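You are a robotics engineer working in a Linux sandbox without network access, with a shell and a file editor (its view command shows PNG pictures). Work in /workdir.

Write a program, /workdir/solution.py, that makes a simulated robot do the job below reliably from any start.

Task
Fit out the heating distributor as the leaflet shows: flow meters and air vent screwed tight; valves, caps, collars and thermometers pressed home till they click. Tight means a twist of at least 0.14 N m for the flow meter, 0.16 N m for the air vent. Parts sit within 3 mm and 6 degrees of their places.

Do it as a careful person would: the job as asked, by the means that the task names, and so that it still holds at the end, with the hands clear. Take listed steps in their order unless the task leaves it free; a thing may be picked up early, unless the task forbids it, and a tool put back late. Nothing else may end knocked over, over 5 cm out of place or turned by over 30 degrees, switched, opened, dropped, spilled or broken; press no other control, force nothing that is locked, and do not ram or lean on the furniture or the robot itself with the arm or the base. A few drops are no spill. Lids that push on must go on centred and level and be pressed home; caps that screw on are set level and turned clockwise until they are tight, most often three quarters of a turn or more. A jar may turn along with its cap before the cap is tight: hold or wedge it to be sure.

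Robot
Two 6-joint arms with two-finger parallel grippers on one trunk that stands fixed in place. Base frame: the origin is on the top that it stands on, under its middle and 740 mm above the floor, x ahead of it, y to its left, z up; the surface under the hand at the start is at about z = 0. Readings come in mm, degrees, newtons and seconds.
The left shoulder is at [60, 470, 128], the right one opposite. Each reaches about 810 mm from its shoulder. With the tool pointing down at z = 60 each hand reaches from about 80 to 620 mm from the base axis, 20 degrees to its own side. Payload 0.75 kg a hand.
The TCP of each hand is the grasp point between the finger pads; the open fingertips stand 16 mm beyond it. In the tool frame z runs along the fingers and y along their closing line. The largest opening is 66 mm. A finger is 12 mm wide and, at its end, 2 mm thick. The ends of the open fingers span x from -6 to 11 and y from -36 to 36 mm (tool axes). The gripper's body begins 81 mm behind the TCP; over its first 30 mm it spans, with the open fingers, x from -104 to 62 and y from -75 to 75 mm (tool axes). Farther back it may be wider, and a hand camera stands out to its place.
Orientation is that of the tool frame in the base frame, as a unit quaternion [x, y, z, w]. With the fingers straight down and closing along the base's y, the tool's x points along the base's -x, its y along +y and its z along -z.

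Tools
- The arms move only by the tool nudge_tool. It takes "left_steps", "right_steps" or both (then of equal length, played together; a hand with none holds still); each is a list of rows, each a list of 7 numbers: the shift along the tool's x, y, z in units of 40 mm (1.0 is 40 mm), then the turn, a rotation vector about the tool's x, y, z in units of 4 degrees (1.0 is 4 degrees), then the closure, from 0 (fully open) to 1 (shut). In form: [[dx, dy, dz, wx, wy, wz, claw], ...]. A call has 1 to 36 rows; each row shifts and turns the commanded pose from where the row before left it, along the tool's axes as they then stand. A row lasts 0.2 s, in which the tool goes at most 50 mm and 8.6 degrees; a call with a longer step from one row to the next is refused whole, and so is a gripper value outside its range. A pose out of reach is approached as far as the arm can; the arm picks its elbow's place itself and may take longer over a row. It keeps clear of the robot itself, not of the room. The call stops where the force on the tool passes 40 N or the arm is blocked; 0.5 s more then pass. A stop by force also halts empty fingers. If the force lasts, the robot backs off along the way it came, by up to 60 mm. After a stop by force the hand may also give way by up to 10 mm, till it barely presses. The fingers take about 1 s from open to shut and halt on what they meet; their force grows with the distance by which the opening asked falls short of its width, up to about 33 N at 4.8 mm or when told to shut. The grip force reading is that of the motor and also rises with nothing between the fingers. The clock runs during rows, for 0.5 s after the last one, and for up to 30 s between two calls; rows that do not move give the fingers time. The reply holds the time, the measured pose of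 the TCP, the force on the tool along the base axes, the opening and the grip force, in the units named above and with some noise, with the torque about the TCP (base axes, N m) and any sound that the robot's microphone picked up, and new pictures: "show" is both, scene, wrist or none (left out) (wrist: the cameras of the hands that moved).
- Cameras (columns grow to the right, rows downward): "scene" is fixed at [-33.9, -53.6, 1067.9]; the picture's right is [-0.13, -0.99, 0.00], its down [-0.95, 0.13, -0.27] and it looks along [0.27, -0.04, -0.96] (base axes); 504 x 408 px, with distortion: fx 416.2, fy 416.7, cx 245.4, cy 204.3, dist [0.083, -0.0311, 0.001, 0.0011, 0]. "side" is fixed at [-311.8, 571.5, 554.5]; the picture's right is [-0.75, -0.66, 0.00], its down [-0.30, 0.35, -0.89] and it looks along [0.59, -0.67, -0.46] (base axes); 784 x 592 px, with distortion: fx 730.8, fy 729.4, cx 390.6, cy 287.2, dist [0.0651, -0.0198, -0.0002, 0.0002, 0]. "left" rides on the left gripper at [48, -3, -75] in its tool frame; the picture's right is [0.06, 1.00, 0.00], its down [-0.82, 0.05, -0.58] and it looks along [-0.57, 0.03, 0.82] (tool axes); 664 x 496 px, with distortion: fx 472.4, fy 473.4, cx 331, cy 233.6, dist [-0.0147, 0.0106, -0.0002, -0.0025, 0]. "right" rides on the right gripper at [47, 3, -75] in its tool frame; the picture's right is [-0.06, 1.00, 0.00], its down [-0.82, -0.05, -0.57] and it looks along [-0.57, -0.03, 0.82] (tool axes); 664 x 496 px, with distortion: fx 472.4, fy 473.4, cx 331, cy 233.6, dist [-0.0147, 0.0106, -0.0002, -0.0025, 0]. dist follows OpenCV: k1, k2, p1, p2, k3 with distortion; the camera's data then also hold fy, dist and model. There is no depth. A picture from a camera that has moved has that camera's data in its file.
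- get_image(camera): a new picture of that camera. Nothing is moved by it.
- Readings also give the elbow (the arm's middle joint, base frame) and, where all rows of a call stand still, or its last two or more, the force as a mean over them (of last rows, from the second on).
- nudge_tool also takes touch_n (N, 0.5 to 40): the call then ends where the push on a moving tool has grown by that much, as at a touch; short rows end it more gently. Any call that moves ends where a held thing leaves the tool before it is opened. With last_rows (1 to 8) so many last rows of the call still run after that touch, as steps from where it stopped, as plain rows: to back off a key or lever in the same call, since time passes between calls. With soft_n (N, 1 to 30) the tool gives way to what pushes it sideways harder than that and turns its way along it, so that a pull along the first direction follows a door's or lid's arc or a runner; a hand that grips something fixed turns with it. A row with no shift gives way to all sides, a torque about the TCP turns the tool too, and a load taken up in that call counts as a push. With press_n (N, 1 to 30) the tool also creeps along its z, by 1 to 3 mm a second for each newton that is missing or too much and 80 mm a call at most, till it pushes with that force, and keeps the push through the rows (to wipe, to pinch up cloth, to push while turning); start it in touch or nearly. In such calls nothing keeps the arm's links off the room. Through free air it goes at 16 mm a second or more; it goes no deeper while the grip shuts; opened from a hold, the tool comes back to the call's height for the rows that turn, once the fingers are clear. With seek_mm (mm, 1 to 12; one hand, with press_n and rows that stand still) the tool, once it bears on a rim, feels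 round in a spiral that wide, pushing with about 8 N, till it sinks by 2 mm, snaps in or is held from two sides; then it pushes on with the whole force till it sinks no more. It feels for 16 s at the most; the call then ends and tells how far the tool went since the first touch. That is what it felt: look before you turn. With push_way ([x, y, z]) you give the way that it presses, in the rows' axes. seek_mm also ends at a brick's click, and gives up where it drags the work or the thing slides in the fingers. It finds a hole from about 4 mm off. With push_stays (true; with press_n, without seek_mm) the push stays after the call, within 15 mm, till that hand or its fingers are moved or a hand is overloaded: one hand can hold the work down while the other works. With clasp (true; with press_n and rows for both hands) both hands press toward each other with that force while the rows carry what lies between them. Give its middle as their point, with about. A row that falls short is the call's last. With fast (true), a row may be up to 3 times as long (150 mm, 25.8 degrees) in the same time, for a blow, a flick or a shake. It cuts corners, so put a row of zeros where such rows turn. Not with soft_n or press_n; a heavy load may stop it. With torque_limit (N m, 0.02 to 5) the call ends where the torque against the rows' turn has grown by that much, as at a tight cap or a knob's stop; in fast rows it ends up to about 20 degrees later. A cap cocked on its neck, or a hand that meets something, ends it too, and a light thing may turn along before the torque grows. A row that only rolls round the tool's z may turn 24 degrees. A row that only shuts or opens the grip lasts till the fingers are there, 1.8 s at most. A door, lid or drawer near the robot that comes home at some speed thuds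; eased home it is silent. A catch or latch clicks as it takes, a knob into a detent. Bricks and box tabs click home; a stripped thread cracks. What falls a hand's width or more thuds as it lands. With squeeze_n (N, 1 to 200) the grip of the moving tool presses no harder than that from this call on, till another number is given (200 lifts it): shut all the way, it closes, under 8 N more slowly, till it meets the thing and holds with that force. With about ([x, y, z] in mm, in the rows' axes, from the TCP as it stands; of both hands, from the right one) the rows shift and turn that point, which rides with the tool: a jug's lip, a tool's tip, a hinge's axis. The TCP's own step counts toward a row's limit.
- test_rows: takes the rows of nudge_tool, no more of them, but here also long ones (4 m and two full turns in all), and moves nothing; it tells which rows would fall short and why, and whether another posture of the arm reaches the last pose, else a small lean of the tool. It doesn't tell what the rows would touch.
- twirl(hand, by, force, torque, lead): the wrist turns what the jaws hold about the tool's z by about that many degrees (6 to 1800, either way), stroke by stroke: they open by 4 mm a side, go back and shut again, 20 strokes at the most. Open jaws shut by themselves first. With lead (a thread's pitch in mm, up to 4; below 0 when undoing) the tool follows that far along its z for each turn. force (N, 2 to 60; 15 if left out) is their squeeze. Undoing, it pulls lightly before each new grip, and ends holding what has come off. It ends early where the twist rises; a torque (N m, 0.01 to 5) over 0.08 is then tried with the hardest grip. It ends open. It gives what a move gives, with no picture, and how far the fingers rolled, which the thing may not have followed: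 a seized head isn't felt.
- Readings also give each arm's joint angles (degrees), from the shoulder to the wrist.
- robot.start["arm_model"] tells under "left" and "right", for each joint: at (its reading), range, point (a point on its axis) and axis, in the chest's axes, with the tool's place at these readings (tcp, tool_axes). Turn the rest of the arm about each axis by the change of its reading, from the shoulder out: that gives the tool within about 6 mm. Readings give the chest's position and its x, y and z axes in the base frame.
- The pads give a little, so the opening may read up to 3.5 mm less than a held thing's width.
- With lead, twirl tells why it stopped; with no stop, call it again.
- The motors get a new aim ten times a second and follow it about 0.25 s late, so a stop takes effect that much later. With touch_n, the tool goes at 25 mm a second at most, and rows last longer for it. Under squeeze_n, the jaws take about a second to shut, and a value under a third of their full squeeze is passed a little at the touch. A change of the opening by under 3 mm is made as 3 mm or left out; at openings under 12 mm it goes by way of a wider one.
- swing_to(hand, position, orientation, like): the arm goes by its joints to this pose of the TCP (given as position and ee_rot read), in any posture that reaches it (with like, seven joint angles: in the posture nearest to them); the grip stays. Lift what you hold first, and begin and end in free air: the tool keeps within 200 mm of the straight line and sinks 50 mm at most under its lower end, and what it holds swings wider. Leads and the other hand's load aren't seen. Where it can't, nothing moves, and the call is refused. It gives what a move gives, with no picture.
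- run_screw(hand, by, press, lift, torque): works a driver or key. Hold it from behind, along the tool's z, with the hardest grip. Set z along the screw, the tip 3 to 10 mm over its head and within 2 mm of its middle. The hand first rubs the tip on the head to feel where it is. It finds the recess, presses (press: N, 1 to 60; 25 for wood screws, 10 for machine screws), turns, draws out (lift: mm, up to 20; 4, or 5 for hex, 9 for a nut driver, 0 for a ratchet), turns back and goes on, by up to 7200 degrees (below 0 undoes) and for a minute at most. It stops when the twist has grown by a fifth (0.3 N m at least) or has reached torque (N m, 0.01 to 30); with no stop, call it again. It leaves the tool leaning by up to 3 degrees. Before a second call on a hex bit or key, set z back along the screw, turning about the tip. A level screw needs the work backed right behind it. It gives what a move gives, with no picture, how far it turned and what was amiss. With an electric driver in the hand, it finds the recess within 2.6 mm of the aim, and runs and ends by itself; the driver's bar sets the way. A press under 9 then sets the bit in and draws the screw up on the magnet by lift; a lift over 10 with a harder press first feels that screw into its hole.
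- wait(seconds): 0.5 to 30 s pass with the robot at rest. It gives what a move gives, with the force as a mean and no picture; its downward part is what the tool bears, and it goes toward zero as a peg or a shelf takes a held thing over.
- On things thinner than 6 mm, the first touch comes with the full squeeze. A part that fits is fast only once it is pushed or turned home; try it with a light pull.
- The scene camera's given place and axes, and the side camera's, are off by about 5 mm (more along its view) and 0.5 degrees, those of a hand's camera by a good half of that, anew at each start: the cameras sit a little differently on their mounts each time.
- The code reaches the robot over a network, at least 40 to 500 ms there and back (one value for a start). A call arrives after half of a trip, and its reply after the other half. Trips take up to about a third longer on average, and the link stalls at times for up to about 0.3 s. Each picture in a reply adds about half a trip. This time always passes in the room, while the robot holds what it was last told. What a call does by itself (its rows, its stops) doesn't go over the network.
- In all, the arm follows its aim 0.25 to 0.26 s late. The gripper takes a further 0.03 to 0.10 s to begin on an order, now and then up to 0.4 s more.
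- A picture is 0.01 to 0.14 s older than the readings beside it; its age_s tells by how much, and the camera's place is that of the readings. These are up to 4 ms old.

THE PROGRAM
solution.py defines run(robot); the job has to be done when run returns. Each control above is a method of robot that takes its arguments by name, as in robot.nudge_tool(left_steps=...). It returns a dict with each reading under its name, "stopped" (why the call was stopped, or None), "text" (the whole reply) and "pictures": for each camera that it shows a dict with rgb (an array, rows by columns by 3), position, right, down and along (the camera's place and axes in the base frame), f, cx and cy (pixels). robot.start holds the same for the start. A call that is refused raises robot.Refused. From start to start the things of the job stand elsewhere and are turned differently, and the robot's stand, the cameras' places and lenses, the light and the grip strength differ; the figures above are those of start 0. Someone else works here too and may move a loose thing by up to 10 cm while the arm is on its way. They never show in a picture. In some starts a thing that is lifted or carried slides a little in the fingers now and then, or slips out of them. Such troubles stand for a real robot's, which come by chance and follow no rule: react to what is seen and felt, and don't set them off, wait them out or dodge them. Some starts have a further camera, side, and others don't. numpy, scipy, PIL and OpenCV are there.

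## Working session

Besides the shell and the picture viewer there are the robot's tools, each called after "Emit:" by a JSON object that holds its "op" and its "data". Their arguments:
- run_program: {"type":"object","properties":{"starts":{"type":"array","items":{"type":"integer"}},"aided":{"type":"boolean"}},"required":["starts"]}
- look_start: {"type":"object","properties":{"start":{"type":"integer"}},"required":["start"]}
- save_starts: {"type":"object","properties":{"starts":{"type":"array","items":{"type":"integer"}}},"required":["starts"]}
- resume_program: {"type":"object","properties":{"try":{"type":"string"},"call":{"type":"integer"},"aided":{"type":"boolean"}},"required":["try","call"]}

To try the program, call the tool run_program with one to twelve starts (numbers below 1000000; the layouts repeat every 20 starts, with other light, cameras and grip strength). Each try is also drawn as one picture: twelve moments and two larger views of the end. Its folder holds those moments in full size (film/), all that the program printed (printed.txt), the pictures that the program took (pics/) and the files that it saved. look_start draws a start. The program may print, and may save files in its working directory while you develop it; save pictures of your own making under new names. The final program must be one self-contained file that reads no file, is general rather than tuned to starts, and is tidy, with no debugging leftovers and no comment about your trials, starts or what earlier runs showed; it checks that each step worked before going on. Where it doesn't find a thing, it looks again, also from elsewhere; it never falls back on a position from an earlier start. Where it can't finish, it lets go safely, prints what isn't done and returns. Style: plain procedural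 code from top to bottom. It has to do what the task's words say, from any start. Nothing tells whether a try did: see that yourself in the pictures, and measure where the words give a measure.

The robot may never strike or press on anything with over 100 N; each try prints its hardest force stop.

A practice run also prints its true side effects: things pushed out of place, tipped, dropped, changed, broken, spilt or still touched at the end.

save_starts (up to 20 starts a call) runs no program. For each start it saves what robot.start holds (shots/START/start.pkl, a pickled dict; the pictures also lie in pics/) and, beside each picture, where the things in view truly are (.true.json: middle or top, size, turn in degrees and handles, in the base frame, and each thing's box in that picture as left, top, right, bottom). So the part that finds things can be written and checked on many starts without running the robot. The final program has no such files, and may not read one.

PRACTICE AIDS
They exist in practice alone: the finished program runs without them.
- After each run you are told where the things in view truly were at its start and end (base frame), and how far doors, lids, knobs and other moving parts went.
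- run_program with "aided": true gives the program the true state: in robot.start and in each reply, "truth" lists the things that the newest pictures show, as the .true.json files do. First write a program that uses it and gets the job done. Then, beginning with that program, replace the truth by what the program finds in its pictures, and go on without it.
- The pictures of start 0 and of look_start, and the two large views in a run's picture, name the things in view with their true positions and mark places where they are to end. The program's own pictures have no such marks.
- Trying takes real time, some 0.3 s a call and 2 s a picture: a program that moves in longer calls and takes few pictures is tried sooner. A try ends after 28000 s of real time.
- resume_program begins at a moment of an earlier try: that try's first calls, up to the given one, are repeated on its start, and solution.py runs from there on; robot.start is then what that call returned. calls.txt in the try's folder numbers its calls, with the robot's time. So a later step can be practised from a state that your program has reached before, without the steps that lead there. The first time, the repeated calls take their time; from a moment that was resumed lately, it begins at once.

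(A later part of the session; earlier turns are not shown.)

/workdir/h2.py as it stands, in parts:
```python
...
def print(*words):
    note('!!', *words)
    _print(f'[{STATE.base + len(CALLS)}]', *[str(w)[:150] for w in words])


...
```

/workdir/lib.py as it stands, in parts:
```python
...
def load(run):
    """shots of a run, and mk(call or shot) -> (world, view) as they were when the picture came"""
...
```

```bash
cd /workdir && cat src/k_fasten.py src/m_job.py; cat h2.py; cat tr.sh build.sh
```

```text
# ---------------------------------------------------------------- screwing and pressing

STROKE_PACE = 15        # degrees a row
THREAD = 1080           # degrees from a part's first thread to its last
TIGHT_MARGIN = 0.17     # N m beyond the twist that is asked for: the wrist's own friction shows in the reading
ROCKING = np.radians([0, 0, 0, 0.6, 0.5, 3])


def sight_seated(world, view, place):
    """Whether a picture shows a part standing in its seat; and the part, if it shows there or close by."""
    part = thing(place.shape, seated(world, place, place.foot))
    clear = refit(view, part, [thing(assembly(world, without=place), world.distributor.pose)], spread_of((1, 1, 2), 2))
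    off = difference(seated(world, place, place.foot), part.pose)
    there = part.quality + 0.3 * part.colour > 0.45 and length(off[:2]) < 3 and length(off[3:5]) < 7 and off[2] > -5
    if there and off[2] > 2 and not place.twist:
        note_foot(world, place, place.foot + off[2])
    return there, part if clear else None


def check_seat(robot, world, arm, place):
    """Make sure, from several sides if need be, that a part stands in its seat."""
    for turn in (0, 60, -60):
        there, part = sight_seated(world, view_seat(robot, world, arm, place, turn), place)
        if there:
            return
    note_foot(world, place, None)
    if part:
        world.things.append(part)
    raise Setback(f"the {place.shape.name} is not in its seat")


def come_down(robot, world, arm, place, hand, gap):
    """Look at a seated part from above, then lower the fingers to just over the pose that hand() gives.
    The shoulder does nearly all of it, so that no other joint has to turn round against its friction."""
    def arrive_above():
        return arrive(robot, world, arm, tool(arm, dipped(arm, readings_for(arm, hand()), -45)), hand())

    open_to(arm, WIDEST)
    view = arrive_above()
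    if not (track_distributor(world, view, []) and sight_seated(world, view, place)[0]):
        check_seat(robot, world, arm, place)
        track_distributor(world, arrive_above(), [])
    q = readings_for(arm, hand())
    open_to(arm, gap)
    unhindered(follow(robot, arm, joint_line(arm, arm.q, dipped(arm, q, -25), 6)))
    unhindered(follow(robot, arm, joint_line(arm, arm.q, dipped(arm, q, -6), 6)))


def tip_height(arm):
    return apply(tool(arm), TIP)[2]


def grip_height(place):
    """The height at which the fingertips hold a part's grip from its first turn to its last."""
    return place.home + place.shape.half + place.shape.grip[0] + 5.5


def keep_height(robot, arm, height):
    """Bring the fingertips near a height, from above."""
    if tip_height(arm) < height - 2.5:
        dip(robot, arm, tip_height(arm) - height - 4, 3)
    if tip_height(arm) > height + 1.5:
        dip(robot, arm, tip_height(arm) - height, 3)


def screwing_hand(world, arm, place, roll):
    """The upright hand round a part's grip, with its last joint at that angle."""
    q = readings_for(arm, hand_pose(over(world, place, grip_height(place) + TIP[2]), 0))
    return tool(arm, np.r_[q[:5], np.radians(roll)])


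def free_rolls(world, arm, place, gap):
    """The longest sweep of the last joint in which the open fingers stay clear of the neighbours."""
    best, first = (0, 0), None
    for roll in range(-150, 151, 10):
        if clearance(world, raised(screwing_hand(world, arm, place, roll), -1), gap) > 1:
            first = roll if first is None else first
            best = max(best, (first, roll), key=lambda sweep: sweep[1] - sweep[0])
        else:
            first = None
    return best


def roll_by(robot, arm, angle, pace, **options):
    rows = int(np.ceil(abs(angle) / pace))
    arm.aim = arm.aim + np.eye(6)[5] * np.radians(angle)
    return send(robot, arm, [(0, 0, 0, 0, 0, angle / rows)] * rows + [(0,) * 6], **options)


def is_tight(robot, arm, place):
    """Turn on slowly and tell whether the twist rises to what is needed."""
    for _ in range(7):
        unhindered(roll_by(robot, arm, 2.5, 1.3))
        if arm.twist > place.twist + TIGHT_MARGIN:
            return True
    return False


def stroke(robot, arm, place, last):
    """Grip a part and turn it till the last joint is near that angle. True if it came tight."""
    set_gap(robot, arm, 0, squeeze_n=200)
    if abs(arm.gap + 1.4 - place.shape.width) > 1.5:
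        raise Setback(f"the fingers did not get the {place.shape.name}")
    before = np.degrees(arm.q[5])
    stopped = roll_by(robot, arm, last - 18 - before, STROKE_PACE, torque_limit=0.15)["stopped"]
    tight = bool(stopped) and is_tight(robot, arm, place)
    place.turned += np.degrees(arm.q[5]) - before
    return tight


def screw(robot, world, place):
    """Turn a part clockwise, stroke by stroke, till it is tight."""
    gap = place.shape.width + 8
    arm = min(world.arms, key=lambda arm: length(over(world, place, 100) - arm.shoulder))
    first, last = free_rolls(world, arm, place, gap)
    if last - first < 50:
        raise Setback("no room to turn the part")
    come_down(robot, world, arm, place, lambda: screwing_hand(world, arm, place, first), gap)
    for _ in range(int(2 * THREAD / (last - first - 18))):
        keep_height(robot, arm, grip_height(place))
        tight = stroke(robot, arm, place, last)
        note_foot(world, place, np.interp(place.turned, (0, THREAD), (place.rest, place.home)))
        set_gap(robot, arm, gap)
        if tight:
            break
        unhindered(roll_by(robot, arm, first - np.degrees(arm.q[5]), 23))
    dip(robot, arm, -55, 9)
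    if not tight or place.turned < 0.9 * THREAD:
        raise Setback(f"the {place.shape.name} did not screw home")
    place.done = True
    note_foot(world, place, place.home)


def fingertip(tilt):
    """The point between the fingertips that is lowest when the hand is tilted that way, in the tool frame."""
    return TIP + (5.75 * np.sign(tilt), 0, 0)


def pressing_hand(world, place, foot, yaw, tilt):
    """The hand with its fingertips on the shoulder of a part whose foot is at that height."""
    return hand_pose(over(world, place, foot + place.shoulder), yaw, tilt) @ pose(-fingertip(tilt))


def push(robot, arm, q, tip, force):
    """Command the joints so far beyond the readings q that the tip, held up there, presses straight down.
    The wrist rocks a little meanwhile, which frees a part that is cocked in its bore."""
    links = np.array(frames(arm, q))
    torques = force * leverage(links, apply(links[-1], tip))
    arm.sense = np.sign(torques) * (0, 1, 1, 0, 0, 0)
    aim = q + lead(arm, q) + COMPLIANCE * torques
    shares = ((0.4, 0), (0.8, 1), (1, 1), (1, -1), (1, -1), (1, 0))
    return steer(robot, arm, [arm.aim + share * (aim - arm.aim) + rock * ROCKING for share, rock in shares])


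def plan_pressing(world, place):
    """The arm, and the turn and tilt of its hand, for pressing a part. The hand leans only in the arm's own
    plane, where the wrist is stiff."""
    def room(arm, yaw, tilt):
        return clearance(world, pressing_hand(world, place, place.foot + 1, yaw, tilt), place.straddle) + 2.5

    offers = []
    for arm in world.arms:
        outward = bearing(over(world, place, 0) - arm.shoulder)
        ways = [(outward + turn, 0) for turn in range(0, 360, 15)]
        ways += [way for lean in (10, 17) for way in ((outward, lean), (outward + 180, -lean))]
        offers += [(strain(arm, pressing_hand(world, place, place.foot, *way)) + (way[1] / 30) ** 2
                    + (0.3 + place.presses) * RANDOM.random(), arm, *way) for way in ways]
    best = cheapest(offers, room, 3)
    if best is None:
        raise Setback("no room to press the part")
    return best[1:]


def press(robot, world, place):
    """Push a part down with the fingertips, harder and harder, till it clicks."""
    def left_to_go():
        return apply(tool(arm), fingertip(tilt))[2] - place.home - place.shoulder

    arm, yaw, tilt = plan_pressing(world, place)
    come_down(robot, world, arm, place, lambda: pressing_hand(world, place, place.foot, yaw, tilt), place.straddle)
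    q = dipped(arm, arm.q, left_to_go())
    for force in range(5, 40, 4):
        stopped = push(robot, arm, q, fingertip(tilt), force)["stopped"]
        if stopped or clicks(world) > place.clicks or left_to_go() < -5:
            break
    missed = left_to_go() < -5
    relax(robot, arm)
    dip(robot, arm, -50, 9)
    place.presses += 1
    place.done = clicks(world) > place.clicks
    if place.done:
        note_foot(world, place, place.home)
    elif missed or place.presses % 4 == 0:
        check_seat(robot, world, arm, place)
        raise Setback(f"the {place.shape.name} did not click")


# ---------------------------------------------------------------- the job

def choose(world, places):
    """What to take for one of these empty seats. Parts that lie come first, while there is most room on the
    distributor, and those that were missed twice come last. One that cannot go there at once is turned round,
    and a thing that is in its way is moved."""
    def rank(item):
        return sum(length(hand[:3, 3] - item.pose[:3, 3]) < 40 for hand in world.failed_grips) // 2, stands(item)

    def best(plans):
        detour = 6 + 4 * world.lay_downs
        return min(filter(None, plans), key=lambda plan: plan.cost + (0 if plan.place else detour), default=None)

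    items = loose(world, places[0].shape)
    for turn in sorted(set(map(rank, items))):
        group = [item for item in items if rank(item) == turn]
        plan = best(plan_move(world, item, places) for item in group)
        if plan is None or (plan.cost > 6 and not stands(plan.item)):
            plan = best([plan] + [plan_pickup(world, item) for item in group])
        if plan:
            return plan
    return best(plan_pickup(world, other) for item in items for other in neighbours(world, item)
                if not is_fixed(other) and thing_distance(other, rim_points(item)).min() < 20)


def make_plan(world, places):
    """A choice with room to spare if there is one, else a tight one, else a way to drag a part into the open."""
    for leeway in (0, 2, 4):
        world.leeway = leeway
        plan = choose(world, places)
        if plan:
            return plan
    world.leeway = 0
    return next(filter(None, (plan_dragging(world, item) for item in loose(world, places[0].shape))), None)


def find_plan(robot, world, places):
    """Choose what to take, look at it and at what is round it, and choose again with that in mind."""
    looked = []
    for _ in range(5):
        plan = make_plan(world, places)
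        if plan is None:
            search_for(robot, world, places[0].shape)
            plan = make_plan(world, places)
        world.dead_ends = 0 if plan else world.dead_ends + 1
        if world.dead_ends > 2:
            raise Failure(f"the {places[0].shape.name} lies where it cannot be taken")
        if plan is None:
            break
        point = plan.item.pose[:3, 3]
        if any(length(point - spot) < 40 for spot in looked):
            return plan
        looked.append(point)
        survey_spot(robot, world, plan.arm, point, 200)
    raise Setback(f"no way to take the {places[0].shape.name}")


def advance(robot, world, step):
    """Do the next thing that a step of the leaflet needs."""
    unfastened = [place for place in step if place.foot is not None and not place.done]
    empty = [place for place in step if place.foot is None]
    holding = [arm for arm in world.arms if arm.held]
    if holding:
        arm = holding[0]
        settings = [(plan_setting(world, arm, place, arm.held.pose), place) for place in empty
                    if place.shape is arm.held.shape and arm.held.by_grip]
        settings = [(*setting, place) for setting, place in settings if setting]
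        if settings:
            _, spin, place = min(settings, key=lambda setting: setting[0])
            set_in(robot, world, arm, place, spin)
        else:
            lay_down(robot, world, arm)
    elif unfastened:
        (screw if unfastened[0].twist else press)(robot, world, unfastened[0])
    else:
        plan = find_plan(robot, world, empty)
        if plan.place:
            take(robot, world, plan)
            set_in(robot, world, plan.arm, plan.place, plan.spin)
        elif plan.grip:
            take(robot, world, plan)
            lay_down(robot, world, plan.arm)
        else:
            drag(robot, world, plan)


def back_off(robot, world):
    """Bring a hand that is down among the things straight up, empty unless it has a proper hold."""
    for arm in world.arms:
        if not arm.parked:
            relax(robot, arm)
            if not holds(arm):
                arm.held = None
                set_gap(robot, arm, min(arm.gap + 9, WIDEST) if arm.claw == 1 else arm.gap)
            rise = min(70, 190 - tool(arm)[2, 3])
            if rise > 0:
                follow(robot, arm, straight_line(arm, tool(arm), raised(tool(arm), rise), 6))


def take_stock(robot, world, kind):
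    """After a setback, see where the distributor and the loose parts now are."""
    back_off(robot, world)
    arm = min(world.arms, key=lambda arm: (arm.held is not None, arm.side != kind.tray))
    open_to(arm, WIDEST)
    view, found = find_distributor(robot, world, arm)
    world.distributor.pose = pose((*found.pose[:2, 3], MIDDLE), (0, 0, bearing(found.pose[:3, 0])))
    survey(world, view)
    if arm.side == kind.tray:
        survey_tray(robot, world, arm)


def get_ready(robot, world):
    for attempt in range(3):
        try:
            for arm in world.arms:
                park(robot, world, arm)
            calibrate_arms(robot, world)
            world.middle = world.distributor.pose[1, 3]
            for arm in world.arms:
                world.trays[arm.side] = pose((TRAY_AHEAD, world.middle + TRAY_ASIDE * np.sign(arm.shoulder[1]), 0))
            for arm in world.arms[::-1]:
                survey_tray(robot, world, arm)
            return
        except Setback as trouble:
            print("Setback:", trouble)
            back_off(robot, world)
    raise Failure("the arms could not be calibrated")


def fit_part(robot, world, step):
    """Work at a step of the leaflet till one more of its parts is home."""
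    home = sum(place.done for place in step)
    in_doubt, setbacks = False, 0
    for _ in range(30):
        try:
            if in_doubt:
                take_stock(robot, world, step[0].shape)
                in_doubt = False
            advance(robot, world, step)
        except Setback as trouble:
            print("Setback:", trouble)
            in_doubt, setbacks = True, setbacks + 1
        if sum(place.done for place in step) > home:
            return
        if setbacks > 9:
            break
    raise Failure(f"the {step[0].shape.name} could not be fitted")


def withdraw(robot, world):
    """Put down what is still held and take the hands away."""
    for arm in world.arms:
        try:
            back_off(robot, world)
            if arm.held:
                lay_down(robot, world, arm)
            park(robot, world, arm)
        except Setback as trouble:
            print("Setback:", trouble)


def make_world(robot):
    return Record(arms=[make_arm(robot, side) for side in ("left", "right")], steps=leaflet(),
                  distributor=thing(DISTRIBUTOR, pose((305, 0, MIDDLE))),       # where to look for it first
                  sightings=[], things=[], trays={}, middle=0, failed_grips=[], leeway=0, lay_downs=0, dead_ends=0)


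def run(robot):
    world = make_world(robot)
    try:
        get_ready(robot, world)
        for step in world.steps:
            for _ in step:
                fit_part(robot, world, step)
    except (Failure, Setback) as trouble:
        print("Stopped:", trouble)
    withdraw(robot, world)
    left = [place.shape.name for place in sum(world.steps, []) if not place.done]
    print("Not done: " + ", ".join(left) if left else "The distributor is fitted out.")


# ---- dev harness
import pickle, time, os, traceback, copy
np.set_printoptions(suppress=True, linewidth=220, precision=1, formatter={'float': lambda x: f'{x:.1f}'})
SHOTS, CALLS, MARKS, STATE = [], [], {}, Record(tag='', world=None, truth=[], base=0, log=[], now=0, arms=[])
_print = print


def note(*words):
    STATE.log.append(f'[{STATE.base + len(CALLS)} {STATE.now:.0f}s] ' + ' '.join(map(str, words)))


def print(*words):
    note('!!', *words)
    _print(f'[{STATE.base + len(CALLS)}]', *[str(w)[:150] for w in words])


class Logged:
    def __init__(self, robot):
        self.robot, self.start, self.Refused = robot, robot.start, robot.Refused

    def __getattr__(self, name):
        method = getattr(self.robot, name)

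        def call(**args):
            t = time.time()
            reply = method(**args)
            CALLS.append(dict(name=name, args=args, wall=time.time() - t, tag=STATE.tag, at=t, aims=[a.aim.copy() for a in STATE.world.arms],
                              reply={k: v for k, v in reply.items() if k not in ('pictures', 'text')}))
            STATE.now = reply.get('time_s', STATE.now)
            if reply.get('truth'):
                STATE.truth = reply['truth']
            if reply.get('stopped') or reply.get('heard'):
                note('   *', reply.get('heard'), (reply.get('stopped') or '')[:130])
            return reply
        return call


_make_view = make_view


def make_view(arm, pic):
    SHOTS.append(dict(side=arm.side, q=arm.q, gap=arm.gap, pic={**pic, 'rgb': None}, tag=STATE.tag, call=STATE.base + len(CALLS),
                      world=pickle.dumps(Record(**{**vars(STATE.world), 'sightings': []})), truth=STATE.truth))
    return _make_view(arm, pic)


def relink(world):
    kinds = [r[0] for r in RESTS] + [r[0].bare for r in RESTS] + [METER_NEST, VENT_NEST, VALVE_NEST, STEM_NEST]
    def same(s):
        return min((k for k in kinds if k.name == s.name and (k.nest is None) == (s.nest is None)), key=lambda k: abs(k.half - s.half) + abs(k.solids[0, 4] - s.solids[0, 4]))
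    for t in world.things + [a.held for a in world.arms if a.held]:
        t.shape = same(t.shape)
    fresh = leaflet()
    for new, old in zip(sum(fresh, []), sum(world.steps, [])):
        vars(new).update({k: v for k, v in vars(old).items() if k in ('foot', 'done', 'turned', 'clicks', 'presses')})
    world.steps = fresh
    vars(world).setdefault('failed_grips', []); vars(world).setdefault('leeway', 0); vars(world).setdefault('lay_downs', 0); vars(world).setdefault('dead_ends', 0)
    world.distributor.shape = assembly(world)
    return world


def ax(T):
    return np.r_[T[:3, 3], bearing(T[:3, 2]), angle_between(T[:3, 2], UP)]


def true_near(T):
    near = [t for t in STATE.truth if 'centre' in t and t['name'] != 'heating distributor']
    t = min(near, key=lambda t: length(np.array(t['centre']) - T[:3, 3])) if near else None
    return t and f"true {t['name'][:7]} {t['centre']} {t['tilt']}" or ''


def traced(name, report, before=None):
    plain = globals()[name]
    def call(*args, **kw):
        if before:
            before(*args, **kw)
        try:
            out = plain(*args, **kw)
        except Exception as e:
            note(' ', name, 'raised', repr(e)[:100])
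            raise
        text = report(out, *args, **kw)
        if text is not None:
            note(' ', name, text)
        return out
    globals()[name] = call


def mark(robot, world, step):
    STATE.tag = f'{step[0].shape.name}'
    MARKS[STATE.base + len(CALLS)] = pickle.dumps(world)
    note('## mark', STATE.base + len(CALLS), STATE.tag)


def listing(world):
    return '\n      '.join(f'{t.shape.name:17s}{"n" if t.shape.nest else " "} {ax(t.pose)} q{getattr(t, "quality", 0):.2f} c{getattr(t, "colour", 0):.2f}' for t in sorted(world.things, key=lambda t: (t.pose[1, 3] > 0, t.shape.name)))


traced('advance', lambda *a: None, mark)
traced('sight_fingers', lambda f, v: f'{v.arm.side} q {f.quality:.2f}')
traced('sight_distributor', lambda f, w, v, g, s: f'{difference(w.distributor.pose, f.pose)} q {f.quality:.2f}')
traced('calibrate', lambda m, w: f'misfit {m:.2f}')
traced('calibrate_arms', lambda m, r, w: f'{difference(pose(), w.distributor.pose)}\n   {w.arms[0].errors}\n   {w.arms[1].errors}')
traced('survey_tray', lambda m, r, w, arm, *a: f'{arm.side} {difference(pose(), w.trays[arm.side])[[0, 1, 5]]}' + '\n      ' + listing(Record(things=[t for t in w.things if (t.pose[1, 3] > w.middle) == (arm.side == 'left')])))
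traced('refit', lambda ok, v, it, o, sp, tries=6: None if tries == 3 and it.shape.name != 'distributor' else f'{it.shape.name} {ax(it.pose) if it.shape.name != "distributor" else difference(pose(), it.pose)[[0, 1, 5]]} q {it.quality:.2f} c {it.colour:.2f} {true_near(it.pose) if it.shape.name != "distributor" else ""}')
traced('sight_held', lambda ok, v, *a: f'{ok} {ax(v.arm.held.pose)}')
traced('choose', lambda p, w, places: p and f'{p.item.shape.name} {ax(p.item.pose)} cost {p.cost:.1f} {p.arm.side} {vars(p.grip)} -> {p.place and (p.place.y, p.spin)}' or 'None')
traced('take', lambda f, r, w, plan: f'gap {plan.arm.gap} held {ax(plan.arm.held.pose)}')
traced('plan_laying', lambda at, *a: 'None' if at is None else ax(at))
traced('is_down', lambda ok, r, w, arm, place: f'{place.shape.name} {ok} foot {foot_of(w, arm, place)} rest {place.rest} q {np.degrees(arm.q).round()} {true_near(tool(arm) @ arm.held.pose)}')
traced('foot_of', lambda f, w, arm, place, q=None: None if q is not None else f'{f} F {CALLS[-1]["reply"][arm.side + "_contact_force"]}')
traced('sight_seated', lambda o, w, v, place: f'{o[0]} foot {place.foot:.1f}')
traced('track_distributor', lambda ok, w, v, o: None if ok else 'False')
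traced('swaying', lambda p, arm, path, r: f'{r}')
traced('free_rolls', lambda s, w, arm, *a: f'{arm.side} {s}')
traced('roll_by', lambda r, rb, arm, angle, *a, **k: None if angle < 0 else f'{angle:.0f} -> q {np.degrees(arm.q).round()} at {tool(arm)[:3, 3]} twist {arm.twist:.2f} gap {arm.gap}')
traced('relax', lambda r, rb, arm: None, lambda rb, arm: note('  relax from', along(tool(arm), 17)[:3, 3], 'F', CALLS and CALLS[-1]['reply'][arm.side + '_contact_force']))

_make_world, _get_ready, _run = make_world, get_ready, run


def make_world(robot):
    if robot.start['time_s'] == 0:
        STATE.world = _make_world(robot)
    else:
        folder, STATE.base = open('/workdir/resume.txt').read().split()
        STATE.base = int(STATE.base)
        STATE.world = relink(pickle.loads(pickle.load(open(f'/workdir/runs/{folder}/marks.pkl', 'rb'))[STATE.base]))
    return STATE.world


def get_ready(robot, world):
    if not STATE.base:
        _get_ready(robot, world)


def run(robot):
    robot, began = Logged(robot), time.time()
    try:
        globals().get('experiment', _run)(robot)
    except Exception:
        note(traceback.format_exc())
        traceback.print_exc()
    _print(f'calls {len(CALLS)} sim {STATE.now:.0f} wall {time.time() - began:.0f} cpu {time.process_time():.0f}')
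    open('trace.txt', 'w').write('\n'.join(STATE.log) + '\n')
    pickle.dump((robot.start, SHOTS), open('log.pkl', 'wb'))
    pickle.dump(CALLS, open('calls.pkl', 'wb'))
    pickle.dump(MARKS, open('marks.pkl', 'wb'))


traced('push', lambda r, rb, arm, q, tip, force, *a: f'{force} -> tip {apply(tool(arm), tip)} tilt {angle_between(-tool(arm)[:3, 2], UP):.1f} F {r[arm.side + "_contact_force"]}')
traced('come_down', lambda q, rb, w, arm, place, *a: f'{arm.side} q {np.degrees(arm.q).round()}')
#!/bin/sh
# tr.sh run [from-call [to-call]] : the trace without the chatter
f=$(ls -d /workdir/runs/$1*|head -1)/trace.txt
grep -v "sight_fingers\|sight_distributor\|calibrate misfit\|foot_of" $f | awk -v a=${2:-0} -v b=${3:-99999} '/^\[/{n=substr($1,2)+0} n>=a&&n<=b' | sed 's/  */ /g' | cut -c1-${W:-190}
#!/bin/sh
# build.sh [extra files] : concatenates the sources into solution.py
cd /workdir; cat src/[a-y]_*.py "$@" > solution.py
```

```bash
cd /workdir && wc -l runs/031_start102/calls.txt; tail -60 runs/031_start102/calls.txt | cut -c1-200; ls runs/031_start102/pics | tail -20
```

```text
345 runs/031_start102/calls.txt
286 1055.7 s nudge_tool
287 1056.9 s nudge_tool
288 1059.1 s nudge_tool
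289 1066.8 s nudge_tool
290 1069.9 s nudge_tool
291 1075.0 s nudge_tool
292 1076.7 s nudge_tool
293 1081.8 s nudge_tool
294 1083.5 s nudge_tool
295 1085.3 s nudge_tool
296 1087.0 s nudge_tool
297 1092.1 s nudge_tool
298 1097.2 s nudge_tool
299 1102.3 s nudge_tool
300 1103.2 s nudge_tool
301 1105.0 s nudge_tool
302 1106.0 s nudge_tool
303 1107.9 s nudge_tool
304 1117.1 s nudge_tool
305 1118.2 s nudge_tool
306 1125.2 s nudge_tool
307 1128.1 s nudge_tool
308 1130.0 s nudge_tool
309 1131.9 s nudge_tool
310 1133.0 s nudge_tool
311 1135.1 s nudge_tool
312 1144.6 s nudge_tool
313 1147.8 s nudge_tool
314 1160.6 s nudge_tool
315 1162.8 s nudge_tool
316 1164.5 s nudge_tool
317 1165.8 s nudge_tool
318 1168.0 s nudge_tool
319 1169.0 s nudge_tool
320 1172.2 s nudge_tool
321 1176.2 s nudge_tool
322 1182.0 s nudge_tool
323 1192.9 s nudge_tool
324 1198.7 s nudge_tool
325 1209.5 s nudge_tool
326 1215.3 s nudge_tool
327 1225.3 s nudge_tool
328 1231.2 s nudge_tool
329 1241.5 s nudge_tool
330 1247.4 s nudge_tool
331 1257.8 s nudge_tool
332 1263.7 s nudge_tool
333 1274.1 s nudge_tool
334 1280.0 s nudge_tool
335 1290.4 s nudge_tool
336 1296.3 s nudge_tool
337 1306.9 s nudge_tool
338 1312.8 s nudge_tool
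339 1322.7 s nudge_tool
340 1330.1 s nudge_tool
341 1333.6 s nudge_tool
342 1334.7 s nudge_tool
343 1335.8 s nudge_tool
344 1337.6 s nudge_tool
345 1343.3 s nudge_tool
370_left.json
370_left.png
372_left.json
372_left.png
374_left.json
374_left.png
376_left.json
376_left.png
379_left.json
379_left.png
381_left.json
381_left.png
383_left.json
383_left.png
385_left.json
385_left.png
388_left.json
388_left.png
390_right.json
390_right.png
```

View /workdir/runs/031_start102/film.png

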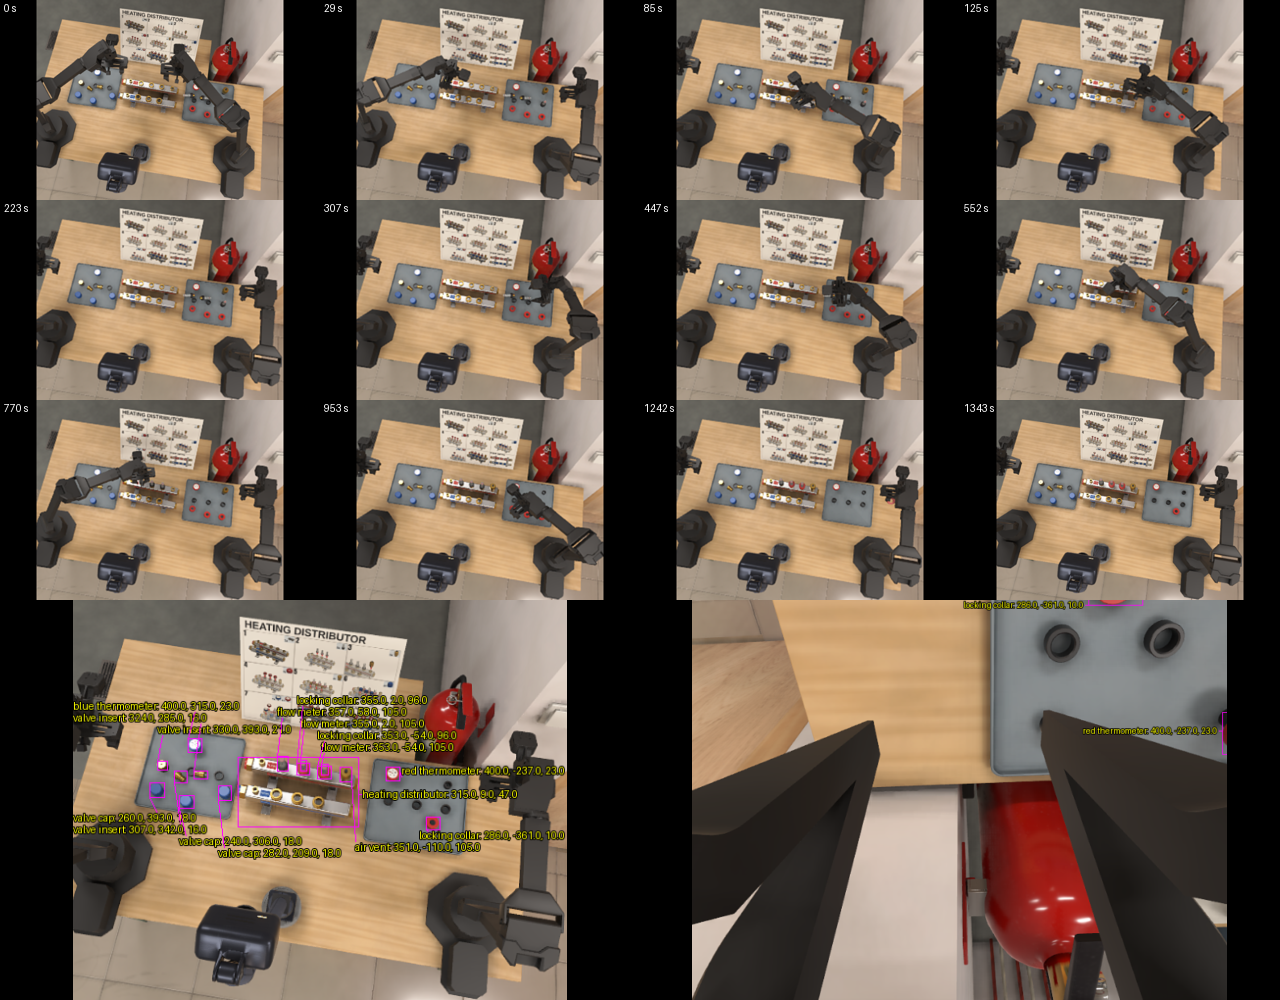

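```bash
cd /workdir && ./build.sh h2.py && for f in runs/031_start102/pics/3[0-6]*_right.json; do python3 - "$f" <<'E'
import json,sys
d=json.load(open(sys.argv[1])); print(sys.argv[1][-14:], {k:d[k] for k in d if k in('position','along','right','down')})
E
done; ls runs/031_start102/pics | sed -n '/^3[0-9][0-9]/p' | tr '\n' ' '
```

```text
304_right.json {'position': [307.1, -104.7, 237.4], 'right': [-0.7604, 0.6495, -0.0039], 'down': [0.3516, 0.4167, 0.8384], 'along': [0.546, 0.6361, -0.5451]}
313_right.json {'position': [303.8, -103.7, 162.6], 'right': [-0.7759, 0.6307, 0.0161], 'down': [0.34, 0.3966, 0.8527], 'along': [0.5314, 0.6671, -0.5222]}
318_right.json {'position': [305.5, -103.2, 222.1], 'right': [-0.746, 0.666, 0.0059], 'down': [0.3387, 0.3716, 0.8644], 'along': [0.5735, 0.6468, -0.5027]}
328_right.json {'position': [230.1, -395.8, 202.5], 'right': [-0.2634, 0.9596, -0.0995], 'down': [0.9145, 0.2812, 0.2907], 'along': [0.3069, -0.0144, -0.9516]}
329_right.json {'position': [219.1, -309.3, 132.7], 'right': [0.9017, 0.4217, 0.096], 'down': [0.1629, -0.5366, 0.828], 'along': [0.4006, -0.731, -0.5525]}
335_right.json {'position': [306.6, -48.4, 237.6], 'right': [-0.7708, 0.6371, 0.001], 'down': [0.347, 0.4186, 0.8393], 'along': [0.5343, 0.6472, -0.5437]}
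346_right.json {'position': [307.2, -46.9, 163.2], 'right': [-0.7818, 0.6234, 0.0149], 'down': [0.3399, 0.4061, 0.8482], 'along': [0.5227, 0.6683, -0.5294]}
360_right.json {'position': [184.5, -367.1, 185.7], 'right': [-0.5267, 0.8487, -0.0488], 'down': [0.6578, 0.4432, 0.6089], 'along': [0.5384, 0.2886, -0.7918]}
361_right.json {'position': [260.1, -303.6, 156.2], 'right': [-0.3995, 0.9105, -0.106], 'down': [0.8601, 0.4124, 0.3003], 'along': [0.3171, 0.0288, -0.948]}
304_right.json 304_right.png 313_right.json 313_right.png 318_right.json 318_right.png 328_right.json 328_right.png 329_right.json 329_right.png 335_right.json 335_right.png 346_right.json 346_right.png 353_left.json 353_left.png 360_right.json 360_right.png 361_right.json 361_right.png 370_left.json 370_left.png 372_left.json 372_left.png 374_left.json 374_left.png 376_left.json 376_left.png 379_left.json 379_left.png 381_left.json 381_left.png 383_left.json 383_left.png 385_left.json 385_left.png 388_left.json 388_left.png 390_right.json 390_right.png 
```

Emit:
{"op": "run_program", "data": {"starts": [102]}}

```text
start 102: the program ran to its end; ended at 1810 s after 565 calls; force stops 2, the hardest at 40 N; side effects: none; picture: runs/032_start102/film.png
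truly, at the start (base frame, mm): heating distributor middle [316.0, 10.0, 47.0], turned -91.0 degrees; valve insert middle [330.0, 393.0, 21.0], turned -90.0 degrees; valve cap middle [260.0, 393.0, 18.0], turned -90.0 degrees; flow meter middle [351.0, -204.0, 19.0], turned -87.0 degrees; locking collar middle [281.0, -233.0, 10.0], turned -16.0 degrees; valve insert middle [307.0, 342.0, 16.0], turned -118.0 degrees; valve cap middle [240.0, 306.0, 18.0], turned 70.0 degrees; flow meter middle [351.0, -296.0, 16.0], turned -26.0 degrees; locking collar middle [260.0, -315.0, 10.0], turned -90.0 degrees; valve insert middle [324.0, 285.0, 16.0], turned 88.0 degrees; valve cap middle [282.0, 209.0, 18.0], turned -141.0 degrees; flow meter middle [330.0, -393.0, 37.0], turned -90.0 degrees; locking collar middle [260.0, -393.0, 10.0], turned -90.0 degrees; air vent middle [400.0, -393.0, 37.0], turned -90.0 degrees; red thermometer middle [400.0, -237.0, 23.0], turned -90.0 degrees; blue thermometer middle [400.0, 315.0, 23.0], turned -90.0 degrees
truly, at the end (base frame, mm): heating distributor middle [315.0, 7.0, 47.0], turned -93.0 degrees; valve insert middle [275.0, 3.0, 89.0], turned -155.0 degrees; valve cap middle [273.0, -53.0, 99.0], turned 141.0 degrees; flow meter middle [352.0, -57.0, 105.0], turned -106.0 degrees; locking collar middle [352.0, -57.0, 96.0], turned -48.0 degrees; valve insert middle [273.0, -53.0, 89.0], turned 89.0 degrees; valve cap middle [275.0, 3.0, 99.0], turned 2.0 degrees; flow meter middle [355.0, -1.0, 105.0], turned 176.0 degrees; locking collar middle [355.0, -1.0, 96.0], turned -33.0 degrees; valve insert middle [278.0, 59.0, 89.0], turned 66.0 degrees; valve cap middle [278.0, 59.0, 99.0], turned -123.0 degrees; flow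 meter middle [358.0, 55.0, 105.0], turned -82.0 degrees; locking collar middle [358.0, 55.0, 96.0], turned 48.0 degrees; air vent middle [350.0, -112.0, 105.0], turned -27.0 degrees; red thermometer middle [361.0, 111.0, 92.0], turned -84.0 degrees; blue thermometer middle [281.0, 115.0, 92.0], turned -85.0 degrees
[565] The distributor is fitted out.
calls 565 sim 1810 wall 2741 cpu 337
```

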